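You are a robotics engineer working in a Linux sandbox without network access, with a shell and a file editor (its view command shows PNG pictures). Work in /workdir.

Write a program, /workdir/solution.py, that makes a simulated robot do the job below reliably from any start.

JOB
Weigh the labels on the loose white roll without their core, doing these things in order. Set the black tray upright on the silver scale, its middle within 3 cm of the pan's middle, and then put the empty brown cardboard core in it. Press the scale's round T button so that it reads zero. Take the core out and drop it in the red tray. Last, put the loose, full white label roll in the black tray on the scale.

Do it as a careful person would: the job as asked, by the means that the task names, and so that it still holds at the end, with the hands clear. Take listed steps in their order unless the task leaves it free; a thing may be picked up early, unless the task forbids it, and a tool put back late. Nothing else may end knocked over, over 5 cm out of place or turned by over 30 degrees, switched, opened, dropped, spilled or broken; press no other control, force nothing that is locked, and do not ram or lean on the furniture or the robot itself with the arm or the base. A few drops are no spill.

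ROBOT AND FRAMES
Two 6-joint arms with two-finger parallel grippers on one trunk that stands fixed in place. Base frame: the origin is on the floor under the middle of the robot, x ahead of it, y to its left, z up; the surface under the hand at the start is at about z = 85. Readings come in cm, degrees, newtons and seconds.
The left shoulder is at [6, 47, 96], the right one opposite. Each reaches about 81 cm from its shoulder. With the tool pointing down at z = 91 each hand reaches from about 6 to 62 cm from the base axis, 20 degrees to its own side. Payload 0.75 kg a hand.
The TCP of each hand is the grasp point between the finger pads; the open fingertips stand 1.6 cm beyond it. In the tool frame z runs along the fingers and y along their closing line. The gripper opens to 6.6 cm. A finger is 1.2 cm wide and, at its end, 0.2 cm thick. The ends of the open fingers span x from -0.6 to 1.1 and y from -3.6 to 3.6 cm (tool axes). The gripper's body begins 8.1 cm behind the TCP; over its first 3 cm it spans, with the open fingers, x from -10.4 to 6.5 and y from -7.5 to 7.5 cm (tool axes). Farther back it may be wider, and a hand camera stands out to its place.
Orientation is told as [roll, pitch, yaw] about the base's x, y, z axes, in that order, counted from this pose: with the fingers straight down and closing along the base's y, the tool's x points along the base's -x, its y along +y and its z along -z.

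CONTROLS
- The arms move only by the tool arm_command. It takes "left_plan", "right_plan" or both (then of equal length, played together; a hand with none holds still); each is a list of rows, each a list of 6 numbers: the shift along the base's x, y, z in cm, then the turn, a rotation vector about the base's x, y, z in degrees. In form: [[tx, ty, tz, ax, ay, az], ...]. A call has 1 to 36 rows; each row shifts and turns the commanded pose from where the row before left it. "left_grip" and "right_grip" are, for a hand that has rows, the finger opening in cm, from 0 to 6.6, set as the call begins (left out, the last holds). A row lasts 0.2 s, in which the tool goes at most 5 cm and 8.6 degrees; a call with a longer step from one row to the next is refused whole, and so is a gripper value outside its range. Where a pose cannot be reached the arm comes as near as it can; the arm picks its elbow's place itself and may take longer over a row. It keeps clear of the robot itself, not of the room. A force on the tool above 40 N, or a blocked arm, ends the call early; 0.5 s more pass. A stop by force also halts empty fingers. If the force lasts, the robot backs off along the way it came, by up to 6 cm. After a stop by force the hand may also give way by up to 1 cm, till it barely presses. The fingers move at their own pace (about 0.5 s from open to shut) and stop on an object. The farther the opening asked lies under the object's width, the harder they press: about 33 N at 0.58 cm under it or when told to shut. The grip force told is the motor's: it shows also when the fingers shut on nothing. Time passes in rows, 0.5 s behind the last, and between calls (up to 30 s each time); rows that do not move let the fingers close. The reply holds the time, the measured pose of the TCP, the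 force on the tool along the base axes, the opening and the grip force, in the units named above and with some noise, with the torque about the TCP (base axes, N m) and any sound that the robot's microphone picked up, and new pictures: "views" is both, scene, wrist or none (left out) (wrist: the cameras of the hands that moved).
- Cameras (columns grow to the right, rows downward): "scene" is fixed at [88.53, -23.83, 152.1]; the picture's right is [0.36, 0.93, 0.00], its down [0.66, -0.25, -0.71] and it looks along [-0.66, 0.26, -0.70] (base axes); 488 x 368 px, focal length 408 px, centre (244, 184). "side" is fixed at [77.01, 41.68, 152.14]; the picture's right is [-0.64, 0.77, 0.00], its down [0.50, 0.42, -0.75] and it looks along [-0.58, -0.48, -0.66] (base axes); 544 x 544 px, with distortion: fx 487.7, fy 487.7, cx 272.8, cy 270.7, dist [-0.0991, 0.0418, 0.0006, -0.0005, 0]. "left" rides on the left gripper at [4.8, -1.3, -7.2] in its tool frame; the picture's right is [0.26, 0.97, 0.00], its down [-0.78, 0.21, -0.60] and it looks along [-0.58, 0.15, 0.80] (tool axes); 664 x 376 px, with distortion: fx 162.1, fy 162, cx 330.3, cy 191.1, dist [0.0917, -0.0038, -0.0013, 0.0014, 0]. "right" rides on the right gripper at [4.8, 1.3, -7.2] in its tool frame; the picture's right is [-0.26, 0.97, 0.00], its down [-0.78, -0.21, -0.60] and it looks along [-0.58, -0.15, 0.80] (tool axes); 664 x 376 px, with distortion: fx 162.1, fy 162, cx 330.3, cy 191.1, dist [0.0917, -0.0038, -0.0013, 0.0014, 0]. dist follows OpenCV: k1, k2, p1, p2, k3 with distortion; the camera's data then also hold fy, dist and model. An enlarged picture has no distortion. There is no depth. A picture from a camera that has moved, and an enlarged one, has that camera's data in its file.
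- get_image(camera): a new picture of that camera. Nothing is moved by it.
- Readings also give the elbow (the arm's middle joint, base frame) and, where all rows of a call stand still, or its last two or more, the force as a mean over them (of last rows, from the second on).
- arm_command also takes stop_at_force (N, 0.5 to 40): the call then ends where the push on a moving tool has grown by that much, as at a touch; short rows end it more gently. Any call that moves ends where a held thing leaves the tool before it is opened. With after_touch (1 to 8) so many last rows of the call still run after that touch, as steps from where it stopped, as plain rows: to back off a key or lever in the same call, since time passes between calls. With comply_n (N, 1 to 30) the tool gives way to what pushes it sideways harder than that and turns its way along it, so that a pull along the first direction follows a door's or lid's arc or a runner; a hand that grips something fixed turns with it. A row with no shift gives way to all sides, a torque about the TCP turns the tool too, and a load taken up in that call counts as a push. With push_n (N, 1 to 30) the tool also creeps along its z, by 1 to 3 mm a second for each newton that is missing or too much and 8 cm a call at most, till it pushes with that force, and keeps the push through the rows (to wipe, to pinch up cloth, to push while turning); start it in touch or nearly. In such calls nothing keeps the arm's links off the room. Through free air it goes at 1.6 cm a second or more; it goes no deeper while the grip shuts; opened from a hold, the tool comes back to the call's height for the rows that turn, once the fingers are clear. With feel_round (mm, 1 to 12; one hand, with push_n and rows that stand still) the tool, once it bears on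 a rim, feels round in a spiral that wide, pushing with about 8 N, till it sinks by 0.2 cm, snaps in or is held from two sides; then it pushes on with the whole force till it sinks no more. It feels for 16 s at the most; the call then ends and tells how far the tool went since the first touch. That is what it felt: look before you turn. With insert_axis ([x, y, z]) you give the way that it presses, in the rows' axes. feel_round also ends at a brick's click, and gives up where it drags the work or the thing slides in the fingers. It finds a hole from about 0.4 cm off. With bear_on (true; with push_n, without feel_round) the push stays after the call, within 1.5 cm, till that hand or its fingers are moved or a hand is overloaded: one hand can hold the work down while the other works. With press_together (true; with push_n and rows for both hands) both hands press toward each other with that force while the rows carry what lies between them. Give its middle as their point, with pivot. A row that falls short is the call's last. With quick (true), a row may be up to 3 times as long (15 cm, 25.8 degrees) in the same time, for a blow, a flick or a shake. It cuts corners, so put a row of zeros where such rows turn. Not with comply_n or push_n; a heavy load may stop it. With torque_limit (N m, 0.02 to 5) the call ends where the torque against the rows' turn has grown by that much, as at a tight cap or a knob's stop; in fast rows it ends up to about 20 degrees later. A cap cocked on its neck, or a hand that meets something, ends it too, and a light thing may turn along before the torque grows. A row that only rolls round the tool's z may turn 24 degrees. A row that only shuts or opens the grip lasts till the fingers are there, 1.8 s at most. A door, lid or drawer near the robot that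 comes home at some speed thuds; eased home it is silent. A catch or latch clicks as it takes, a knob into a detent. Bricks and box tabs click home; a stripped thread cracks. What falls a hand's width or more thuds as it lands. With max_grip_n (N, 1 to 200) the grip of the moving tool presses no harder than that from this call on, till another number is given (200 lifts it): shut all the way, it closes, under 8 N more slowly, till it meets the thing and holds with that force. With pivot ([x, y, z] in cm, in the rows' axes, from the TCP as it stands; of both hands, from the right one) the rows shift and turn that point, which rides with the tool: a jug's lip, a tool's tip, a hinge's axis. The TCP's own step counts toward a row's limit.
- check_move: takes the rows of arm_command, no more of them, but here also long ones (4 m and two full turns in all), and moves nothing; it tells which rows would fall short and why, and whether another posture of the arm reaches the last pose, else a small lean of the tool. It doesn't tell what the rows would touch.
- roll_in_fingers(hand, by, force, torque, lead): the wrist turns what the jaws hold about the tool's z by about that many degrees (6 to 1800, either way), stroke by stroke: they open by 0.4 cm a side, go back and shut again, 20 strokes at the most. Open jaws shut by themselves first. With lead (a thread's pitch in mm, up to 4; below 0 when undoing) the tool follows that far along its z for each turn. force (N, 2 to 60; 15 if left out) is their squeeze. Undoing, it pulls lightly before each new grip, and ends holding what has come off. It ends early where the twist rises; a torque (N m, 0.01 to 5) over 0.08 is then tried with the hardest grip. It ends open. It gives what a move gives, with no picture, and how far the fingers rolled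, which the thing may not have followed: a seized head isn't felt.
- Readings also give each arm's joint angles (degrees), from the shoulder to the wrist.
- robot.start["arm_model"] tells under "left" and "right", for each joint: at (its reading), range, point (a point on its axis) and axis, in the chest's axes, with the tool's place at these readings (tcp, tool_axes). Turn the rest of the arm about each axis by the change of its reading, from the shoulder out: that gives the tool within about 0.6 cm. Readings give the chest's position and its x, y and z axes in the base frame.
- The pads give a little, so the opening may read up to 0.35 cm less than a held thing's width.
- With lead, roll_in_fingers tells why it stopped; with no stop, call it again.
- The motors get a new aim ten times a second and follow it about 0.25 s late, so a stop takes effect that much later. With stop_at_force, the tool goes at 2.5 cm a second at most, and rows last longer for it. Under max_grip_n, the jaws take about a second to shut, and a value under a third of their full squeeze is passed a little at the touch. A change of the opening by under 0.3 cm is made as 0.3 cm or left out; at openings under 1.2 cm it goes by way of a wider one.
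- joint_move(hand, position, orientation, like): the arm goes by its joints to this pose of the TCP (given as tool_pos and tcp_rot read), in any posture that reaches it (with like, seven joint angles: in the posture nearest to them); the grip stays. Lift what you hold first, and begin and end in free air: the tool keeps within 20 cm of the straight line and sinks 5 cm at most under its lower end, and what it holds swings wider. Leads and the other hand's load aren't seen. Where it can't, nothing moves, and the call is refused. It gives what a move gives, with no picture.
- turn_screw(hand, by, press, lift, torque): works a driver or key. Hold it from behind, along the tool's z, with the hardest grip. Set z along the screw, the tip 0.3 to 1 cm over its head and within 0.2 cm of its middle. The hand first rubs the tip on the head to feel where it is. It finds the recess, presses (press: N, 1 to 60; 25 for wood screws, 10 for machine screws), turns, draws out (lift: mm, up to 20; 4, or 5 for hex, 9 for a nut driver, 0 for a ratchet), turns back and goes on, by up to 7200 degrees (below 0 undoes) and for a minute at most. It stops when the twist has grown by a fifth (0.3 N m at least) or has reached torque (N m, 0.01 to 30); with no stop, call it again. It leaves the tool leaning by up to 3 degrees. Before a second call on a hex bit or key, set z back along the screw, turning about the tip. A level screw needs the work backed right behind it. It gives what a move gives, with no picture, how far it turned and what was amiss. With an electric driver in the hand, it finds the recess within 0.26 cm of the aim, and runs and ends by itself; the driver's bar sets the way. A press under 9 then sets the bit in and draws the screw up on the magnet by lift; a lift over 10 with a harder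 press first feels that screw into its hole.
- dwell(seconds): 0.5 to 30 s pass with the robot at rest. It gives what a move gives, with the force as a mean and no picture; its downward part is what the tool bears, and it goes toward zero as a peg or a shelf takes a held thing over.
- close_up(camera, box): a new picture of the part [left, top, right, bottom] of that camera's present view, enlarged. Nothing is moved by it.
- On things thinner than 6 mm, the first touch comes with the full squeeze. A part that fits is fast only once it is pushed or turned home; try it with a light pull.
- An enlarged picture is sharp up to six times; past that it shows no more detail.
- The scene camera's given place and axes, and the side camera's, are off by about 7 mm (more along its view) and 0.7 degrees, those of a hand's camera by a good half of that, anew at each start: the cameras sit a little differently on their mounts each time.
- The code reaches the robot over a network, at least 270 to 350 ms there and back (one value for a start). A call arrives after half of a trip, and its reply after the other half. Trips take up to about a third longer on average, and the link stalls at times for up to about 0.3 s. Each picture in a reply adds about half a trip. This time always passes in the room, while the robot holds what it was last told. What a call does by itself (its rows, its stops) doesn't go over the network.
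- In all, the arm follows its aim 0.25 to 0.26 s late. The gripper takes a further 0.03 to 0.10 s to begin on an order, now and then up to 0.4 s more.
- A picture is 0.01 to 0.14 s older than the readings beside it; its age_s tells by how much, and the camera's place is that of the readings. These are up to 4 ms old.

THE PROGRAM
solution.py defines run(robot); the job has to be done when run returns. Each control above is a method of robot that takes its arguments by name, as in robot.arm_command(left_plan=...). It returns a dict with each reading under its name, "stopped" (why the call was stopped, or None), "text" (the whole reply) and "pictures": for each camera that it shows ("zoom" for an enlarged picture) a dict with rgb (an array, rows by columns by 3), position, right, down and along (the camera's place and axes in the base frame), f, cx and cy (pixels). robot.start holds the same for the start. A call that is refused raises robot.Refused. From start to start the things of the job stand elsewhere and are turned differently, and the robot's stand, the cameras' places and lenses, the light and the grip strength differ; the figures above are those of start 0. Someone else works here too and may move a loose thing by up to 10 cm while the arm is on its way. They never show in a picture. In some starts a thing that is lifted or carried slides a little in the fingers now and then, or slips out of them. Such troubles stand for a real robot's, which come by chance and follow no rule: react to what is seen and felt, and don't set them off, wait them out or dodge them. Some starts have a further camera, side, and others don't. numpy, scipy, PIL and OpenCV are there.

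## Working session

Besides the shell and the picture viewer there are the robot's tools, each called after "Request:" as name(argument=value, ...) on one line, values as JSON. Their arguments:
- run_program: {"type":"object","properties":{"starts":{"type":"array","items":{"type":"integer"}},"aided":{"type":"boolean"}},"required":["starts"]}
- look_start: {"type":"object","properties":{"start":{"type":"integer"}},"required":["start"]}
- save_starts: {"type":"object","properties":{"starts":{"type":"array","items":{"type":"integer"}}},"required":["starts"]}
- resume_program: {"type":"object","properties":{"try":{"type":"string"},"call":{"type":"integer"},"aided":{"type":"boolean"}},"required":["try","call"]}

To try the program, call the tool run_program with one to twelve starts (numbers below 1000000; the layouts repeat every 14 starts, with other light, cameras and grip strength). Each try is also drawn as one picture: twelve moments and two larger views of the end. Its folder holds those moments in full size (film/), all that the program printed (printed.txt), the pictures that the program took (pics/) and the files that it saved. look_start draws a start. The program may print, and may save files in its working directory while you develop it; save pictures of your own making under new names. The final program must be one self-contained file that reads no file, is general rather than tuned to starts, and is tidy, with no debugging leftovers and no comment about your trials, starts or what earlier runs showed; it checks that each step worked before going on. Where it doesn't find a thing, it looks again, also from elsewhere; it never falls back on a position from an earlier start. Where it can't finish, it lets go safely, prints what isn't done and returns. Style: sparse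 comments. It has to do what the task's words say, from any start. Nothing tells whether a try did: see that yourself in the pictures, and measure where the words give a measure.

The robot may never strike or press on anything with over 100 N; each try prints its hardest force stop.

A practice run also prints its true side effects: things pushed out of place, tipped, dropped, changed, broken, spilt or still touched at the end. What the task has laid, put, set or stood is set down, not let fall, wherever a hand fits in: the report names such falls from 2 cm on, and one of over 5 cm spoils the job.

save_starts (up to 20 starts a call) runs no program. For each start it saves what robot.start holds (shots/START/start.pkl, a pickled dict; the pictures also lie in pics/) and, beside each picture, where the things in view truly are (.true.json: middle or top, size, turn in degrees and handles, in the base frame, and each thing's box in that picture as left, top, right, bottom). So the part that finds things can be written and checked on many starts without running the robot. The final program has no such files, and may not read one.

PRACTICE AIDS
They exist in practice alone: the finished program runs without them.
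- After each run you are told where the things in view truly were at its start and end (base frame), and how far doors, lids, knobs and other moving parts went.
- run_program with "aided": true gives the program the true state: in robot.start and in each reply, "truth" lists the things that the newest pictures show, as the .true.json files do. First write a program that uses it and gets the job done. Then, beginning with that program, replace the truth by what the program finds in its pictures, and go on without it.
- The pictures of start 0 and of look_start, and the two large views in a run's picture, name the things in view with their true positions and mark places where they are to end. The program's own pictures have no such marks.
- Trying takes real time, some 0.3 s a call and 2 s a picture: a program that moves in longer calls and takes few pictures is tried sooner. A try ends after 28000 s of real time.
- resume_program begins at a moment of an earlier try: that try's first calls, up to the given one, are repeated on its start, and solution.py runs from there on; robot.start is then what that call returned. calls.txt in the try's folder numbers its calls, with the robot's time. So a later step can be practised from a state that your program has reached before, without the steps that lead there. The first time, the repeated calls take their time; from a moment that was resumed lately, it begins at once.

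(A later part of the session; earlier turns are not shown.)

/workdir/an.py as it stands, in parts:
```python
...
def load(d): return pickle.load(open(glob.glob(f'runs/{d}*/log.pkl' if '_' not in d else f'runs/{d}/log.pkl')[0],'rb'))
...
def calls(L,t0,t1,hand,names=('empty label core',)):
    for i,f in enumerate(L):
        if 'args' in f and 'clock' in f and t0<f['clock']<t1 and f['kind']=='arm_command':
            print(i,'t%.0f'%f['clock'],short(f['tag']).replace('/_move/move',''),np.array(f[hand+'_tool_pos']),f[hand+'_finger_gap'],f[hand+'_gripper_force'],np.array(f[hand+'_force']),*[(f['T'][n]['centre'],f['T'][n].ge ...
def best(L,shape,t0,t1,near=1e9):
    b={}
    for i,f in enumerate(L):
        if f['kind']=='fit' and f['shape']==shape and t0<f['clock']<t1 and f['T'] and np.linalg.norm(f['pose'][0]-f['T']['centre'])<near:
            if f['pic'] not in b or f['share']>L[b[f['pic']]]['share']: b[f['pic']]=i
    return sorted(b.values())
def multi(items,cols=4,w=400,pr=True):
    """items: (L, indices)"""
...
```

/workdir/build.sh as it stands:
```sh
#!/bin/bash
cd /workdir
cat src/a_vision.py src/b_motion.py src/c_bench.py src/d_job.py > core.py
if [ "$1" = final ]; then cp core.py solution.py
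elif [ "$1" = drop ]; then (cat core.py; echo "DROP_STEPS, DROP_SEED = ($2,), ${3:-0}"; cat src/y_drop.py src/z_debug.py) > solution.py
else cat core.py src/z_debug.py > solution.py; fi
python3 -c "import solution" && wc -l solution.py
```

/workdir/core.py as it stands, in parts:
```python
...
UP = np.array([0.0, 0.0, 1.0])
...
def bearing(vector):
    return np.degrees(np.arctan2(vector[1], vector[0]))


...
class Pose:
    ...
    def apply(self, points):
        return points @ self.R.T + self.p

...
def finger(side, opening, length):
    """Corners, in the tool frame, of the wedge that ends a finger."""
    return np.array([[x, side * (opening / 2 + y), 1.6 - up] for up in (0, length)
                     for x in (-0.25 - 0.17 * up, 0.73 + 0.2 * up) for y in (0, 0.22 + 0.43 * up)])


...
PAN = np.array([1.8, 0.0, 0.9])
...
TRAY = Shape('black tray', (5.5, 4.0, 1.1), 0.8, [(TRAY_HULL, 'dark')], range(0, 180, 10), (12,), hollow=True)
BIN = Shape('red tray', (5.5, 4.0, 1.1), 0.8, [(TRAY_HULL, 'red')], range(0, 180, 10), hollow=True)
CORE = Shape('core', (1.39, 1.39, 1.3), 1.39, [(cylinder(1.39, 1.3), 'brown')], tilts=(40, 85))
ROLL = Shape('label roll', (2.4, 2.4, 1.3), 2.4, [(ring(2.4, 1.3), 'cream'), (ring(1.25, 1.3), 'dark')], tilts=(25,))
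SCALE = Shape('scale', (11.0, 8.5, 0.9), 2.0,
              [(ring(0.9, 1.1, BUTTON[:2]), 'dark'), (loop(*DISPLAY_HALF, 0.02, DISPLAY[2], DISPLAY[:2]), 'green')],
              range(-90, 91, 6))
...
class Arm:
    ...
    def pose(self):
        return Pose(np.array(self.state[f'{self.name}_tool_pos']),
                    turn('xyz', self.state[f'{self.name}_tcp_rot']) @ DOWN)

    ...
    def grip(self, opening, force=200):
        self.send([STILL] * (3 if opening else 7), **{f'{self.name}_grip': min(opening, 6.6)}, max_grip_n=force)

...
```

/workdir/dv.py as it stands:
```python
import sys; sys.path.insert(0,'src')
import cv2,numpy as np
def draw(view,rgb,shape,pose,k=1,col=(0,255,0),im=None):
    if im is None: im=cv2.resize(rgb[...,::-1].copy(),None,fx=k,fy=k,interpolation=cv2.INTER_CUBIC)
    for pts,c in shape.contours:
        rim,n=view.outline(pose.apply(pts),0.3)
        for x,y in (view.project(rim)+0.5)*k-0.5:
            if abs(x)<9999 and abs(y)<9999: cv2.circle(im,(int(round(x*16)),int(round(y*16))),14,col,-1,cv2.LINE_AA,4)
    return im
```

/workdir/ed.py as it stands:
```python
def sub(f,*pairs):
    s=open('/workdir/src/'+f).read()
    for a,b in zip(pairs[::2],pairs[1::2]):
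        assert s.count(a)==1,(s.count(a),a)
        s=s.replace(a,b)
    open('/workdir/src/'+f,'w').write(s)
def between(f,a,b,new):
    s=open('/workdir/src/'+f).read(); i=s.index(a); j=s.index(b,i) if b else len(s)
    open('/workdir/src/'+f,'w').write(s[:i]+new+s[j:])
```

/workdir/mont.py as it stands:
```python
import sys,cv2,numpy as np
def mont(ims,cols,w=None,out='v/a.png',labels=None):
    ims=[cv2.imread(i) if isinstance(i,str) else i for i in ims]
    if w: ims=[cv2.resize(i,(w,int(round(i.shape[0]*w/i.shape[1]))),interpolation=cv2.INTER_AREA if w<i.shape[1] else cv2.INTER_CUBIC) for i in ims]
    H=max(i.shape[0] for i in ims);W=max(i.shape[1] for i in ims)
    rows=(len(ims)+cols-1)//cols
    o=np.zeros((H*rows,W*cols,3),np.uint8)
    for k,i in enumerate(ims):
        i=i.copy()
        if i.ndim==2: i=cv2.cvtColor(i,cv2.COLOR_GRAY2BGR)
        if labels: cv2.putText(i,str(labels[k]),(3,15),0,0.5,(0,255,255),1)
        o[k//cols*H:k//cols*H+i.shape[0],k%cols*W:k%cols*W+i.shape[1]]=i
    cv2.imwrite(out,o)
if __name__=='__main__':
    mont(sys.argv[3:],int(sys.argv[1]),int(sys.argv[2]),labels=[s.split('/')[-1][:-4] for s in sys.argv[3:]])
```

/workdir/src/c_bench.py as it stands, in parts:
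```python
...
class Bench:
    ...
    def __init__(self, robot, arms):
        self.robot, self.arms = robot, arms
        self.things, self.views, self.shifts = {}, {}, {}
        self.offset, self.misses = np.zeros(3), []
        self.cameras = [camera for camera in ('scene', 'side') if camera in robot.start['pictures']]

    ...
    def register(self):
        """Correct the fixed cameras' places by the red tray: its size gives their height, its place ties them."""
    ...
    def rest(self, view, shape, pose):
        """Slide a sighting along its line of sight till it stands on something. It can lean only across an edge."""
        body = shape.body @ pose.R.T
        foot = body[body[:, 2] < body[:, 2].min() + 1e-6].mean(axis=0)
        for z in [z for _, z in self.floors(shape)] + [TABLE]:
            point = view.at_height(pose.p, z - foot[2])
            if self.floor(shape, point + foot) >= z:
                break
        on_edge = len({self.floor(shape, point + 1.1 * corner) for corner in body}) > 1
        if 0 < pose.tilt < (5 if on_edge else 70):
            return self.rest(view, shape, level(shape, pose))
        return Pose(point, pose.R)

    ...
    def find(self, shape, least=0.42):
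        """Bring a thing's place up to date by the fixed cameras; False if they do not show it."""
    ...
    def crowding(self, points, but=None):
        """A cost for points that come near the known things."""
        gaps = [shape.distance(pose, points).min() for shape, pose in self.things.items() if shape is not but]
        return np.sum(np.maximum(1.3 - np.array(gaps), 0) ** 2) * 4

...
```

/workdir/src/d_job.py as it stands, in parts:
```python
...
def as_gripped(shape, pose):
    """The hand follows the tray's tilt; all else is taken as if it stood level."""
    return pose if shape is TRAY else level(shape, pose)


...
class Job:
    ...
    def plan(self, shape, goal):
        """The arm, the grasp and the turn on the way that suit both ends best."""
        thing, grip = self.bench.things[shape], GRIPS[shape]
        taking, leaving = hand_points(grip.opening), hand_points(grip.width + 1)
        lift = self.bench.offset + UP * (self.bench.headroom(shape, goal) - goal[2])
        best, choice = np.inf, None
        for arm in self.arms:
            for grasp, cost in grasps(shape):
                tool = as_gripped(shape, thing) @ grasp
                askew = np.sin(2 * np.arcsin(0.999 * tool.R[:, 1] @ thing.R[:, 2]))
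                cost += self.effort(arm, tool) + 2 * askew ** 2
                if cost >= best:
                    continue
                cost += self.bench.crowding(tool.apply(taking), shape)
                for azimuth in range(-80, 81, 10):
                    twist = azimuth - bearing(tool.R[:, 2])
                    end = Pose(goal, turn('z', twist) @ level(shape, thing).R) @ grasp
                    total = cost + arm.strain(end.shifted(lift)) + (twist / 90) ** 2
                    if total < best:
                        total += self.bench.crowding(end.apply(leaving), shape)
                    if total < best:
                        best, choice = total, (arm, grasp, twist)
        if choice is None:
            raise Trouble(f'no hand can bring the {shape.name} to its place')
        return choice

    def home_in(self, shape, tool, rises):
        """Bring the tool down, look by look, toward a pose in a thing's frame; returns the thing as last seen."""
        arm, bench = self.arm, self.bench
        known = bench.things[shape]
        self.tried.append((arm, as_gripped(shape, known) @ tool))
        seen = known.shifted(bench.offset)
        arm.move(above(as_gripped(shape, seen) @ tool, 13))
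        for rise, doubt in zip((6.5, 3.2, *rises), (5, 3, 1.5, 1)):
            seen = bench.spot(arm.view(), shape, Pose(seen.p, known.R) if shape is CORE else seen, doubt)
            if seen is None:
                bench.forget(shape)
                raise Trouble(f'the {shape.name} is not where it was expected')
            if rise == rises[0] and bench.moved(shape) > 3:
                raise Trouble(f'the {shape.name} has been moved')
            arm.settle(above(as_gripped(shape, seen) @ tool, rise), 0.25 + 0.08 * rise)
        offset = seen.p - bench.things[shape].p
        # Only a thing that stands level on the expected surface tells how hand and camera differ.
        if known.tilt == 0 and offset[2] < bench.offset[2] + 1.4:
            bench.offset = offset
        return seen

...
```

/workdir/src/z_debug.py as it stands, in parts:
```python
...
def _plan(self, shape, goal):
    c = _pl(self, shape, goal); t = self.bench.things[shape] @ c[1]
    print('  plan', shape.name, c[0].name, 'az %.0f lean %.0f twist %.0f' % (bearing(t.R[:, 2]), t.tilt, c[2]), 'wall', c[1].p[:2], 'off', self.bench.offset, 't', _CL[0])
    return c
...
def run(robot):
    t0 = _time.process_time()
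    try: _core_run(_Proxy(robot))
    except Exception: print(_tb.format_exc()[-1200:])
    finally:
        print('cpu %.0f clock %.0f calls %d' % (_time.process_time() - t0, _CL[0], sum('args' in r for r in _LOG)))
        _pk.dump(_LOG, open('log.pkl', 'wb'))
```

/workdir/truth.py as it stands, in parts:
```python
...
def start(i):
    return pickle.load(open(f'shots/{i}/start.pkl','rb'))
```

```bash
cd /workdir && python3 - <<'EOF'
from an import *
L=load('012_start13')
calls(L,283,300,'right',('empty label core','weighing tray'))
multi([(L,best(L,'core',258,295,5))],cols=5,w=340)
EOF
```

```text
656 t284 discard/pick/view/picture [52.82  3.93 89.8 ] 4.51 0.2 [-17.3 -17.1   1.3] ([53.5, 3.7, 88.5], 90) ([53.4, 6.8, 87.9], 0)
658 t291 discard/pick/grip [52.99  3.98 89.84] 2.81 10.1 [-11.5 -11.6   0.6] ([53.6, 3.5, 88.6], 92) ([53.5, 6.8, 88.0], 1)
659 t293 discard/_drop_carry/carry/settle [52.96  3.89 93.24] 2.81 10.2 [ -0.7  -2.2 -10. ] ([53.5, 3.5, 91.9], 92) ([53.4, 6.8, 91.3], 0)
661 t297 discard/_drop_carry/carry [ 35.27 -12.83  92.04] 2.81 10.3 [ 7.3 14.1 -2.4] ([35.6, -13.6, 90.3], 90) ([36.4, -10.4, 89.5], 2)
617 t262 S/find/unmoved scene core 0.00 [0.42 4.91 0.22] tilt 81
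618 t262 S/find/unmoved side core 0.00 [0.42 4.91 0.22] tilt 81
628 t262 S/match/best_of zoom core 1.00 [ 1.25 -0.31 -0.05] tilt 77
641 t272 discard/pick/H/spot/match right core 0.87 [ 0.23  0.17 -0.29] tilt 84
645 t276 discard/pick/H/spot/match right core 0.84 [-0.28  0.37 -0.07] tilt 83
649 t279 discard/pick/H/spot/match right core 0.88 [-0.46  0.53  0.01] tilt 86
651 t279 discard/pick/H/moved/find/unmoved scene core 0.77 [ 1.46 -0.16  0.29] tilt 77
653 t281 discard/pick/H/spot/match right core 0.85 [-0.45  0.45  0.02] tilt 83
657 t284 discard/pick/spot/match right core 0.82 [ 0.    1.38 -0.24] tilt 89
```

View /workdir/v/a.png

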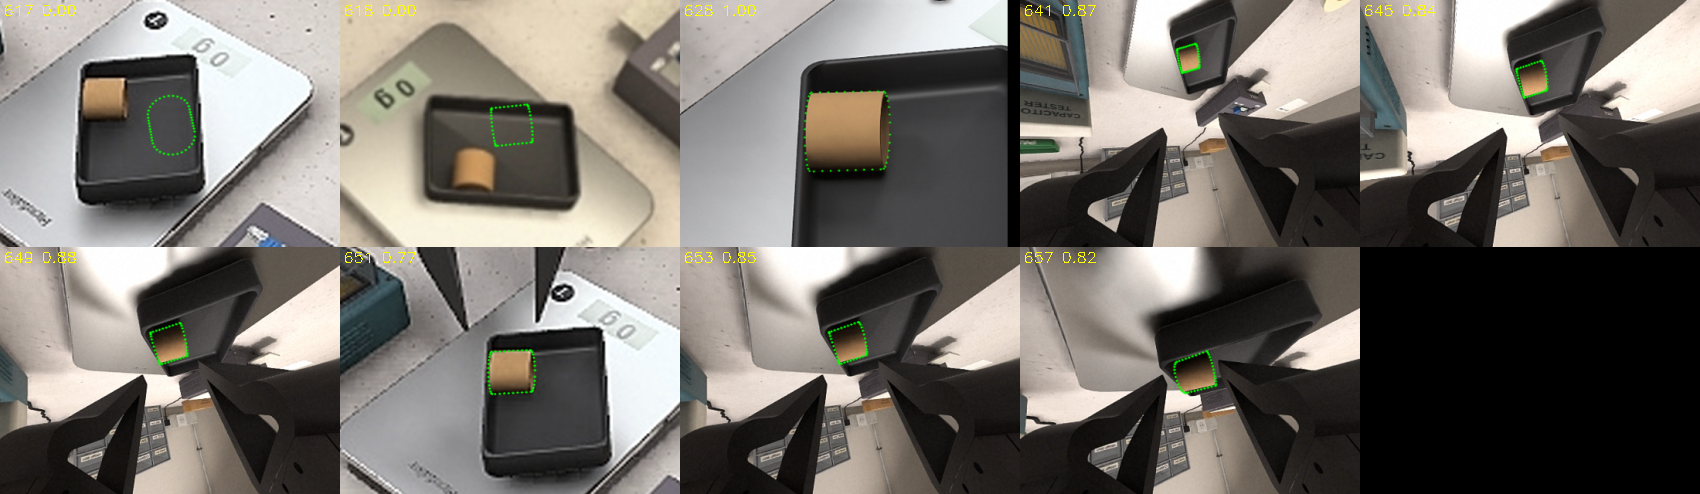

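```bash
cd /workdir && python3 - <<'EOF'
from ed import *
sub('c_bench.py','if 0 < pose.tilt < (5','if 0.1 < pose.tilt < (5')
sub('d_job.py','known.tilt == 0','known.tilt < 1',
'''        lift = self.bench.offset''','''        between = np.linspace(*(finger(side, grip.opening, 0)[0] for side in (-1, 1)), 20)
        lift = self.bench.offset''',
'''                cost += self.bench.crowding(tool.apply(taking), shape)
''','''                cost += self.bench.crowding(tool.apply(taking), shape)
                cost += 3 * self.bench.crowding(tool.apply(between), shape)
''')
sub('z_debug.py','t = self.bench.things[shape] @ c[1]','t = as_gripped(shape, self.bench.things[shape]) @ c[1]',"'wall', c[1].p[:2], ","'tilt %.0f' % self.bench.things[shape].tilt, ","_tb.format_exc()[-1200:]","_tb.format_exc()[-500:]")
EOF
./build.sh drop 0,1,3,4 && python3 - <<'EOF'
import sys; sys.path.insert(0,'/workdir')
from core import *
from truth import *
class R:
    def __init__(s,st): s.start=st
    def get_image(s,camera): return s.start
    def close_up(s,camera,box): return {'pictures':{'zoom':s.start['pictures'][camera]}}
for i in (10,11,14):
    r=R(start(i)); j=Job(r); j.bench.register()
    print([j.bench.find(s) for s in (BIN,SCALE,TRAY,ROLL,CORE)],[j.bench.find(s) for s in (BIN,SCALE,TRAY,ROLL,CORE)])
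    for s,g in ((TRAY,PAN),(CORE,PAN),(ROLL,PAN)):
        a,gr,tw=j.plan(s,j.bench.things[SCALE].apply(g)+UP*1.3); t=j.bench.things[s]@gr; print(s.name,a.name,round(bearing(t.R[:,2])),round(t.tilt),round(tw))
EOF
```

```text
1037 solution.py
[True, True, True, True, True] [True, True, True, True, True]
black tray left -45 21 -5
core right 30 35 20
label roll left -45 21 5
[True, True, True, True, True] [True, True, True, True, True]
black tray left -17 21 -13
core right 61 28 -10
label roll left -45 28 -5
[True, True, True, True, True] [True, True, True, True, True]
black tray left -45 28 -15
core right 45 35 -5
label roll left -44 35 5
```

Request:
run_program(starts=[10,11,13,14], aided=true)

```text
start 10: the program ran to its end; ended at 573 s after 393 calls; force stops 1, the hardest at 40 N; side effects: none; picture: runs/013_start10/film.png
truly, at the start (base frame, cm): weighing tray middle [33.6, 24.7, 86.1], turned 45.0 degrees; parts scale pan top [49.8, 5.0, 86.8], turned -90.0 degrees; empty label core middle [37.7, -12.0, 86.3], turned 8.0 degrees; parts scale tare button middle [39.4, -0.5, 86.9], slid to -0.0 (shut 0.0, open 0.2); reject tray middle [29.0, -9.0, 86.1], turned -90.0 degrees; spare label roll middle [31.5, 5.8, 86.3], turned 122.0 degrees; 1000 microfarad 16 volt radial capacitor middle [29.0, -6.4, 86.0], turned 0.0 degrees; 1000 microfarad 16 volt radial capacitor middle [29.0, -9.0, 86.0], turned 8.0 degrees; 1000 microfarad 16 volt radial capacitor middle [29.0, -11.6, 86.0], turned 16.0 degrees; tester cover middle [51.4, -12.8, 92.0], turned to -0.0 degrees (shut 0.0, open 100.0); parts scale middle [48.0, 5.0, 85.9], turned -90.0 degrees; tester start key middle [50.8, -21.5, 90.2], slid to -0.0 (shut 0.0, open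 0.2); tester switch middle [50.5, -26.3, 90.8], slid to 0.0 (shut 0.0, open 1.4); printer switch middle [53.3, 21.7, 91.3], slid to 0.0 (shut 0.0, open 1.4); tester dial middle [56.8, -22.5, 90.9], turned to 0.0 degrees (shut 0.0, open 120.0); capacitor tester middle [56.0, -19.0, 90.0], turned -90.0 degrees
truly, at the end (base frame, cm): weighing tray middle [48.9, 5.4, 87.9], turned 48.0 degrees; parts scale pan top [49.8, 5.0, 86.8], turned -90.0 degrees; empty label core middle [26.6, -7.7, 87.1], turned -43.0 degrees; parts scale tare button middle [39.4, -0.5, 86.9], slid to -0.0 (shut 0.0, open 0.2); reject tray middle [28.7, -8.8, 86.1], turned -89.0 degrees; spare label roll middle [48.9, 5.4, 88.5], turned 67.0 degrees; 1000 microfarad 16 volt radial capacitor middle [28.7, -11.4, 86.1], turned 17.0 degrees; 1000 microfarad 16 volt radial capacitor middle [28.7, -9.0, 86.1], turned 9.0 degrees; tester switch middle [51.5, -27.6, 90.8], slid to 0.0 (shut 0.0, open 1.4); print key middle [53.1, 28.5, 90.7], slid to -0.0 (shut 0.0, open 0.2); tester start key middle [51.6, -22.8, 90.2], slid to -0.0 (shut 0.0, open 0.2); 1000 microfarad 16 volt radial capacitor middle [28.6, -6.2, 86.0], turned 1.0 degrees; printer switch middle [53.3, 21.7, 91.3], slid to 0.0 (shut 0.0, open 1.4); tester cover middle [51.8, -14.1, 92.0], turned to -0.0 degrees (shut 0.0, open 100.0); tester dial middle [57.6, -23.5, 90.9], turned to 0.0 degrees (shut 0.0, open 120.0); label printer middle [56.1, 25.0, 87.7], turned -90.0 degrees
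truly, parts that move: parts scale tare button slides from 0 (shut) to 2 (open) mm: -0 at the start, -0 to 2 on the way, -0 at the end; tester cover turns from 0 (shut) to 100 (open) degrees: -0 at the start, -0 to 0.1 on the way, -0 at the end; tester start key slides from 0 (shut) to 2 (open) mm: -0 at the start, -0 to -0 on the way, -0 at the end; tester switch slides from 0 (shut) to 14 (open) mm: 0 at the start, 0 to 0 on the way, 0 at the end; printer switch slides from 0 (shut) to 14 (open) mm: 0 at the start, 0 to 0 on the way, 0 at the end; tester dial turns from 0 (shut) to 120 (open) degrees: 0 at the start, 0 to 0 on the way, 0 at the end; print key slides from 0 (shut) to 2 (open) mm: -0 at the start, -0 to -0 on the way, -0 at the end; printer lid turns from 0 (shut) to 100 (open) degrees: -0 at the start, -0 to -0 on the way, -0 at the end
Next: set the black tray on the scale
  plan black tray left az -45 lean 21 twist -5 tilt 0 off [0. 0. 0.] t 7.0
Trouble: the black tray is not where it was expected
Next: set the black tray on the scale
  plan black tray left az -47 lean 21 twist -3 tilt 0 off [0. 0. 0.] t 28.3
  FORCED DROP black tray scale 1.4 t 63.2
Trouble: forced drop
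Next: set the black tray on the scale
  plan black tray right az -0 lean 35 twist 20 tilt 0 off [ 0.63 -0.86 -0.34] t 69.1
Trouble: the black tray is not where it was expected
Next: set the black tray on the scale
  plan black tray right az 42 lean 35 twist -22 tilt 0 off [ 0.63 -0.86 -0.34] t 100.7
Trouble: stopped in row 14 (right hand): the force on the tool passed its limit at 40 N (the readings are from after the stop); the commanded pose is now the measured one
Next: set the black tray on the scale
  plan black tray left az -48 lean 34 twist 18 tilt 11 off [ 0.63 -0.86 -0.34] t 159.4
Next: put the core in the black tray
  plan core right az 30 lean 35 twist 20 tilt 29 off [ 0.63 -0.86 -0.34] t 217.4
  FORCED DROP core black tray 0.0 t 248.3
Trouble: forced drop
Next: put the core in the black tray
  plan core left az 0 lean 28 twist -30 tilt 0 off [ 0.63 -0.86 -0.34] t 254.7
Next: zero the scale
Next: drop the core in the red tray
  plan core left az -45 lean 28 twist -5 tilt 0 off [ 0.4   0.26 -0.06] t 323.0
  FORCED DROP core red tray 0.1 t 352.6
Trouble: forced drop
Next: drop the core in the red tray
  plan core right az 75 lean 21 twist -35 tilt 90 off [ 1.24 -0.9  -0.07] t 358.8
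Next: put the label roll in the black tray
  plan label roll left az -45 lean 21 twist 5 tilt 0 off [ 1.24 -0.9  -0.07] t 400.1
  FORCED DROP label roll black tray -1.2 t 428.0
Trouble: forced drop
Next: put the label roll in the black tray
  plan label roll left az -45 lean 42 twist 5 tilt 35 off [ 0.8  -0.98 -0.49] t 434.1
Trouble: the label roll is not where it was expected
Next: put the label roll in the black tray
  plan label roll left az -45 lean 42 twist 5 tilt 35 off [ 0.8  -0.98 -0.49] t 455.9
Trouble: the label roll is not where it was expected
Next: put the label roll in the black tray
  plan label roll left az 30 lean 48 twist -60 tilt 26 off [ 0.8  -0.98 -0.49] t 524.6
Done: the scale shows the weight of the labels without their core.
cpu 63 clock 570 calls 393

start 11: the program ran to its end; ended at 347 s after 221 calls; force stops 0; side effects: none; picture: runs/013_start11/film.png
truly, at the start (base frame, cm): weighing tray middle [36.9, 28.1, 86.1], turned 74.0 degrees; parts scale pan top [49.8, 0.0, 86.8], turned -90.0 degrees; empty label core middle [29.7, -22.7, 86.3], turned 80.0 degrees; parts scale tare button middle [39.4, -5.5, 86.9], slid to -0.0 (shut 0.0, open 0.2); reject tray middle [29.0, -14.0, 86.1], turned -90.0 degrees; spare label roll middle [26.5, 9.3, 86.3], turned 119.0 degrees; 1000 microfarad 16 volt radial capacitor middle [29.0, -14.0, 86.0], turned 8.0 degrees; 1000 microfarad 16 volt radial capacitor middle [29.0, -16.6, 86.0], turned 16.0 degrees; 1000 microfarad 16 volt radial capacitor middle [29.0, -11.4, 86.0], turned 0.0 degrees; tester cover middle [51.4, -17.8, 92.0], turned to -0.0 degrees (shut 0.0, open 100.0); tester start key middle [50.8, -26.5, 90.2], slid to -0.0 (shut 0.0, open 0.2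); tester switch middle [50.5, -31.3, 90.8], slid to 0.0 (shut 0.0, open 1.4); parts scale middle [48.0, 0.0, 85.9], turned -90.0 degrees; tester dial middle [56.8, -27.5, 90.9], turned to 0.0 degrees (shut 0.0, open 120.0); capacitor tester middle [56.0, -24.0, 90.0], turned -90.0 degrees; printer switch middle [53.3, 16.7, 91.3], slid to 0.0 (shut 0.0, open 1.4)
truly, at the end (base frame, cm): weighing tray middle [49.5, 0.0, 87.9], turned 50.0 degrees; parts scale pan top [49.8, 0.0, 86.8], turned -90.0 degrees; empty label core middle [30.9, -10.4, 86.7], turned -86.0 degrees; parts scale tare button middle [39.4, -5.5, 86.9], slid to -0.0 (shut 0.0, open 0.2); reject tray middle [29.0, -14.0, 86.1], turned -90.0 degrees; spare label roll middle [49.3, -0.3, 88.5], turned 121.0 degrees; 1000 microfarad 16 volt radial capacitor middle [29.0, -16.6, 86.0], turned 16.0 degrees; 1000 microfarad 16 volt radial capacitor middle [29.0, -14.1, 86.0], turned 5.0 degrees; 1000 microfarad 16 volt radial capacitor middle [29.0, -12.8, 86.0], turned 4.0 degrees; tester switch middle [50.5, -31.3, 90.8], slid to 0.0 (shut 0.0, open 1.4); tester start key middle [50.8, -26.5, 90.2], slid to -0.0 (shut 0.0, open 0.2); tester cover middle [51.4, -17.8, 92.0], turned to -0.0 degrees (shut 0.0, open 100.0); print key middle [53.1, 23.5, 90.7], slid to -0.0 (shut 0.0, open 0.2); tester dial middle [56.8, -27.5, 90.9], turned to 0.0 degrees (shut 0.0, open 120.0); printer switch middle [53.3, 16.7, 91.3], slid to 0.0 (shut 0.0, open 1.4); capacitor tester middle [56.0, -24.0, 90.0], turned -90.0 degrees
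truly, parts that move: parts scale tare button slides from 0 (shut) to 2 (open) mm: -0 at the start, -0 to 2 on the way, -0 at the end; tester cover turns from 0 (shut) to 100 (open) degrees: -0 at the start, -0 to -0 on the way, -0 at the end; tester start key slides from 0 (shut) to 2 (open) mm: -0 at the start, -0 to -0 on the way, -0 at the end; tester switch slides from 0 (shut) to 14 (open) mm: 0 at the start, 0 to 0 on the way, 0 at the end; tester dial turns from 0 (shut) to 120 (open) degrees: 0 at the start, 0 to 0 on the way, 0 at the end; printer switch slides from 0 (shut) to 14 (open) mm: 0 at the start, 0 to 0 on the way, 0 at the end; print key slides from 0 (shut) to 2 (open) mm: -0 at the start, -0 to -0 on the way, -0 at the end; printer lid turns from 0 (shut) to 100 (open) degrees: -0 at the start, -0 to -0 on the way, -0 at the end
Next: set the black tray on the scale
  plan black tray left az -17 lean 21 twist -3 tilt 0 off [0. 0. 0.] t 6.7
  FORCED DROP black tray scale 2.6 t 38.8
Trouble: forced drop
Next: set the black tray on the scale
  plan black tray left az -22 lean 28 twist -18 tilt 0 off [-0.47 -1.13 -0.2 ] t 44.2
Trouble: the black tray is not where it was expected
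Next: set the black tray on the scale
  plan black tray left az -26 lean 28 twist -14 tilt 0 off [-0.47 -1.13 -0.2 ] t 68.5
Next: put the core in the black tray
  plan core right az 60 lean 28 twist -10 tilt 0 off [-0.51 -1.25 -0.02] t 108.7
  FORCED DROP core black tray -0.3 t 140.2
Trouble: forced drop
Next: zero the scale
Next: drop the core in the red tray
  plan core right az 15 lean 21 twist 25 tilt 0 off [-0.42 -0.99 -0.29] t 174.8
  FORCED DROP core red tray 0.7 t 206.8
Trouble: forced drop
Next: drop the core in the red tray
  plan core right az 90 lean 21 twist -40 tilt 24 off [-0.5  -0.92 -0.17] t 212.4
Trouble: stopped in row 3 (right hand): the held thing left the tool; the commanded pose is now the measured one
Next: put the label roll in the black tray
  plan label roll left az -45 lean 28 twist -5 tilt 0 off [-0.5  -0.92 -0.17] t 254.4
Trouble: the label roll is not where it was expected
Next: put the label roll in the black tray
  plan label roll left az -15 lean 28 twist -25 tilt 0 off [-0.5  -0.92 -0.17] t 267.6
Trouble: stopped in row 4 (left hand): the held thing left the tool; the commanded pose is now the measured one
Next: put the label roll in the black tray
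  plan label roll left az -45 lean 28 twist -5 tilt 0 off [-0.84 -1.15 -0.08] t 300.0
Done: the scale shows the weight of the labels without their core.
cpu 23 clock 345 calls 221

start 13: the program ran to its end; ended at 676 s after 440 calls; force stops 0; side effects: none; picture: runs/013_start13/film.png
truly, at the start (base frame, cm): weighing tray middle [40.7, 30.8, 86.1], turned -137.0 degrees; parts scale pan top [54.8, 5.0, 86.8], turned -90.0 degrees; empty label core middle [47.0, -22.5, 86.3], turned 136.0 degrees; parts scale tare button middle [44.4, -0.5, 86.9], slid to -0.0 (shut 0.0, open 0.2); reject tray middle [34.0, -9.0, 86.1], turned -90.0 degrees; spare label roll middle [39.5, 18.0, 86.3], turned -173.0 degrees; 1000 microfarad 16 volt radial capacitor middle [34.0, -6.4, 86.0], turned 0.0 degrees; 1000 microfarad 16 volt radial capacitor middle [34.0, -9.0, 86.0], turned 8.0 degrees; 1000 microfarad 16 volt radial capacitor middle [34.0, -11.6, 86.0], turned 16.0 degrees; tester cover middle [56.4, -12.8, 92.0], turned to -0.0 degrees (shut 0.0, open 100.0); parts scale middle [53.0, 5.0, 85.9], turned -90.0 degrees; tester start key middle [55.8, -21.5, 90.2], slid to -0.0 (shut 0.0, open 0.2); tester switch middle [55.5, -26.3, 90.8], slid to 0.0 (shut 0.0, open 1.4); printer switch middle [58.3, 21.7, 91.3], slid to 0.0 (shut 0.0, open 1.4); print key middle [58.1, 28.5, 90.7], slid to -0.0 (shut 0.0, open 0.2); tester dial middle [61.8, -22.5, 90.9], turned to 0.0 degrees (shut 0.0, open 120.0)
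truly, at the end (base frame, cm): weighing tray middle [54.7, 6.4, 87.9], turned -136.0 degrees; parts scale pan top [54.8, 5.0, 86.8], turned -90.0 degrees; empty label core middle [36.2, -12.6, 87.2], turned 99.0 degrees; parts scale tare button middle [44.4, -0.5, 86.9], slid to -0.0 (shut 0.0, open 0.2); reject tray middle [34.0, -9.0, 86.1], turned -90.0 degrees; spare label roll middle [39.5, 18.0, 86.3], turned -173.0 degrees; 1000 microfarad 16 volt radial capacitor middle [33.8, -11.5, 86.0], turned 18.0 degrees; 1000 microfarad 16 volt radial capacitor middle [34.0, -9.0, 86.1], turned 8.0 degrees; 1000 microfarad 16 volt radial capacitor middle [34.0, -6.4, 86.1], turned 0.0 degrees; tester switch middle [55.5, -26.3, 90.8], slid to 0.0 (shut 0.0, open 1.4); print key middle [58.1, 28.5, 90.7], slid to -0.0 (shut 0.0, open 0.2); tester start key middle [55.8, -21.5, 90.2], slid to -0.0 (shut 0.0, open 0.2); printer switch middle [58.3, 21.7, 91.3], slid to 0.0 (shut 0.0, open 1.4); tester cover middle [56.4, -12.8, 92.0], turned to -0.0 degrees (shut 0.0, open 100.0); label printer middle [61.1, 25.0, 87.7], turned -90.0 degrees; tester dial middle [61.8, -22.5, 90.9], turned to 0.0 degrees (shut 0.0, open 120.0)
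truly, parts that move: parts scale tare button slides from 0 (shut) to 2 (open) mm: -0 at the start, -0 to 2 on the way, -0 at the end; tester cover turns from 0 (shut) to 100 (open) degrees: -0 at the start, -0 to -0 on the way, -0 at the end; tester start key slides from 0 (shut) to 2 (open) mm: -0 at the start, -0 to -0 on the way, -0 at the end; tester switch slides from 0 (shut) to 14 (open) mm: 0 at the start, 0 to 0 on the way, 0 at the end; printer switch slides from 0 (shut) to 14 (open) mm: 0 at the start, 0 to 0 on the way, 0 at the end; print key slides from 0 (shut) to 2 (open) mm: -0 at the start, -0 to -0 on the way, -0 at the end; tester dial turns from 0 (shut) to 120 (open) degrees: 0 at the start, 0 to 0 on the way, 0 at the end; printer lid turns from 0 (shut) to 100 (open) degrees: -0 at the start, -0 to -0 on the way, -0 at the end
1  0.31] t 53.0
Next: put the core in the black tray
  plan core right az 60 lean 48 twist -20 tilt 0 off [-1.17 -0.21  0.31] t 99.0
Trouble: the core is not where it was expected
Next: put the core in the black tray
  plan core right az 60 lean 48 twist -20 tilt 0 off [-1.17 -0.21  0.31] t 123.4
  FORCED DROP core scale -0.1 t 162.7
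Trouble: forced drop
Next: put the core in the black tray
  plan core left az 0 lean 28 twist -30 tilt 90 off [-2.16  1.54 -0.66] t 169.2
Next: zero the scale
Trouble: the scale is not where it was expected
Next: zero the scale
Next: drop the core in the red tray
  plan core left az -45 lean 35 twist 5 tilt 73 off [-1.11  0.25 -0.16] t 269.5
  FORCED DROP core black tray -0.7 t 301.4
Trouble: forced drop
Next: drop the core in the red tray
  plan core left az -45 lean 35 twist 5 tilt 0 off [-1.11  0.25 -0.16] t 307.7
Next: put the label roll in the black tray
  plan label roll left az -45 lean 28 twist 5 tilt 0 off [-1.22 -0.39  0.08] t 352.4
Trouble: the label roll is not where it was expected
Next: put the label roll in the black tray
  plan label roll left az -15 lean 28 twist -15 tilt 0 off [-1.22 -0.39  0.08] t 371.6
Trouble: the label roll is not where it was expected
Next: put the label roll in the black tray
  plan label roll left az -45 lean 28 twist 5 tilt 0 off [-1.22 -0.39  0.08] t 382.0
Trouble: the label roll is not where it was expected
Next: put the label roll in the black tray
  plan label roll left az -75 lean 28 twist 25 tilt 0 off [-1.22 -0.39  0.08] t 400.4
Trouble: the label roll is not where it was expected
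Next: put the label roll in the black tray
  plan label roll left az -45 lean 28 twist 5 tilt 0 off [-1.22 -0.39  0.08] t 431.4
Trouble: the label roll is not where it was expected
Next: put the label roll in the black tray
  plan label roll left az -45 lean 28 twist 5 tilt 0 off [-1.22 -0.39  0.08] t 452.5
Trouble: the label roll is not where it was expected
Next: put the label roll in the black tray
  plan label roll left az -45 lean 28 twist 5 tilt 0 off [-1.22 -0.39  0.08] t 484.5
Trouble: the label roll is not where it was expected
Next: put the label roll in the black tray
  plan label roll left az -15 lean 28 twist -15 tilt 0 off [-1.22 -0.39  0.08] t 519.9
Trouble: the label roll is not where it was expected
Trouble: the label roll was not found
Trouble: the label roll was not found
Trouble: the label roll was not found
Not done: put the label roll in the black tray
cpu 98 clock 676 calls 440

start 14: the program ran to its end; ended at 775 s after 501 calls; force stops 0; side effects: spare roll tipped; picture: runs/013_start14/film.png
truly, at the start (base frame, cm): weighing tray middle [38.4, 23.0, 86.1], turned -135.0 degrees; parts scale pan top [54.8, 0.0, 86.8], turned -90.0 degrees; empty label core middle [42.1, -27.3, 86.3], turned 161.0 degrees; parts scale tare button middle [44.4, -5.5, 86.9], slid to -0.0 (shut 0.0, open 0.2); reject tray middle [34.0, -14.0, 86.1], turned -90.0 degrees; spare label roll middle [30.7, 1.0, 86.3], turned -9.0 degrees; 1000 microfarad 16 volt radial capacitor middle [34.0, -16.6, 86.0], turned 16.0 degrees; 1000 microfarad 16 volt radial capacitor middle [34.0, -14.0, 86.0], turned 8.0 degrees; 1000 microfarad 16 volt radial capacitor middle [34.0, -11.4, 86.0], turned 0.0 degrees; tester cover middle [56.4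, -17.8, 92.0], turned to -0.0 degrees (shut 0.0, open 100.0); tester start key middle [55.8, -26.5, 90.2], slid to -0.0 (shut 0.0, open 0.2); tester switch middle [55.5, -31.3, 90.8], slid to 0.0 (shut 0.0, open 1.4); parts scale middle [53.0, 0.0, 85.9], turned -90.0 degrees; printer switch middle [58.3, 16.7, 91.3], slid to 0.0 (shut 0.0, open 1.4); tester dial middle [61.8, -27.5, 90.9], turned to 0.0 degrees (shut 0.0, open 120.0); capacitor tester middle [61.0, -24.0, 90.0], turned -90.0 degrees
truly, at the end (base frame, cm): weighing tray middle [53.9, 1.0, 87.9], turned -138.0 degrees; parts scale pan top [54.8, 0.0, 86.8], turned -90.0 degrees; empty label core middle [31.7, -10.7, 86.8], turned 179.0 degrees; parts scale tare button middle [44.4, -5.5, 86.9], slid to -0.0 (shut 0.0, open 0.2); reject tray middle [34.0, -14.0, 86.1], turned -90.0 degrees; spare label roll middle [54.3, 0.6, 89.5], turned -133.0 degrees; 1000 microfarad 16 volt radial capacitor middle [34.0, -16.6, 86.0], turned 16.0 degrees; 1000 microfarad 16 volt radial capacitor middle [34.0, -14.0, 86.0], turned 8.0 degrees; 1000 microfarad 16 volt radial capacitor middle [34.1, -11.5, 86.0], turned 1.0 degrees; tester switch middle [55.5, -31.3, 90.8], slid to 0.0 (shut 0.0, open 1.4); tester start key middle [55.8, -26.5, 90.2], slid to -0.0 (shut 0.0, open 0.2); tester cover middle [56.4, -17.8, 92.0], turned to -0.0 degrees (shut 0.0, open 100.0); print key middle [58.1, 23.5, 90.7], slid to -0.0 (shut 0.0, open 0.2); tester dial middle [61.8, -27.5, 90.9], turned to 0.0 degrees (shut 0.0, open 120.0); printer switch middle [58.3, 16.7, 91.3], slid to 0.0 (shut 0.0, open 1.4); capacitor tester middle [61.0, -24.0, 90.0], turned -90.0 degrees
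truly, parts that move: parts scale tare button slides from 0 (shut) to 2 (open) mm: -0 at the start, -0 to 2 on the way, -0 at the end; tester cover turns from 0 (shut) to 100 (open) degrees: -0 at the start, -0 to -0 on the way, -0 at the end; tester start key slides from 0 (shut) to 2 (open) mm: -0 at the start, -0 to -0 on the way, -0 at the end; tester switch slides from 0 (shut) to 14 (open) mm: 0 at the start, 0 to 0 on the way, 0 at the end; printer switch slides from 0 (shut) to 14 (open) mm: 0 at the start, 0 to 0 on the way, 0 at the end; tester dial turns from 0 (shut) to 120 (open) degrees: 0 at the start, 0 to 0 on the way, 0 at the end; print key slides from 0 (shut) to 2 (open) mm: -0 at the start, -0 to -0 on the way, -0 at the end; printer lid turns from 0 (shut) to 100 (open) degrees: -0 at the start, -0 to -0 on the way, -0 at the end
Next: set the black tray on the scale
  plan black tray left az -45 lean 35 twist 5 tilt 0 off [0. 0. 0.] t 6.6
  FORCED DROP black tray scale 1.6 t 44.8
Trouble: forced drop
Next: set the black tray on the scale
  plan black tray left az -42 lean 35 twist -8 tilt 0 off [-0.41 -0.59 -0.15] t 50.8
Trouble: the black tray is not where it was expected
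Next: set the black tray on the scale
  plan black tray right az 0 lean 35 twist 30 tilt 0 off [-0.41 -0.59 -0.15] t 76.2
Trouble: the black tray is not where it was expected
Next: set the black tray on the scale
  plan black tray right az 0 lean 35 twist 40 tilt 0 off [-0.41 -0.59 -0.15] t 92.1
Trouble: the black tray is not where it was expected
Next: set the black tray on the scale
  plan black tray left az -42 lean 35 twist -8 tilt 0 off [-0.41 -0.59 -0.15] t 107.5
Next: put the core in the black tray
  plan core right az 45 lean 35 twist -5 tilt 0 off [-0.41 -0.59 -0.15] t 153.4
  FORCED DROP core scale -0.1 t 188.6
Trouble: forced drop
Next: put the core in the black tray
  plan core left az 0 lean 28 twist -40 tilt 0 off [ 1.02 -0.75 -0.03] t 194.7
Trouble: the left hand did not get where it was sent
Next: zero the scale
Next: drop the core in the red tray
  plan core left az -45 lean 35 twist -5 tilt 0 off [ 0.13 -1.24 -0.38] t 276.6
  FORCED DROP core red tray 0.6 t 308.6
Trouble: forced drop
Next: drop the core in the red tray
  plan core right az 60 lean 21 twist -20 tilt 74 off [ 0.01 -1.    0.25] t 314.9
Next: put the label roll in the black tray
  plan label roll left az -45 lean 35 twist -5 tilt 0 off [ 0.01 -1.    0.25] t 358.7
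  FORCED DROP label roll black tray -0.8 t 389.3
Trouble: forced drop
Next: put the label roll in the black tray
  plan label roll left az -15 lean 48 twist -35 tilt 20 off [-0.3  -1.34  0.13] t 395.6
Next: put the label roll in the black tray
  plan label roll left az -15 lean 48 twist -35 tilt 18 off [-0.3  -1.34  0.13] t 448.2
Trouble: the label roll is not where it was expected
Next: put the label roll in the black tray
  plan label roll left az -45 lean 48 twist -5 tilt 18 off [-0.3  -1.34  0.13] t 468.1
Trouble: the label roll is not where it was expected
Trouble: the label roll was not found
Trouble: the label roll was not found
Trouble: the label roll was not found
Trouble: the label roll was not found
Trouble: the label roll was not found
Trouble: the label roll was not found
Not done: put the label roll in the black tray
cpu 129 clock 775 calls 501
```

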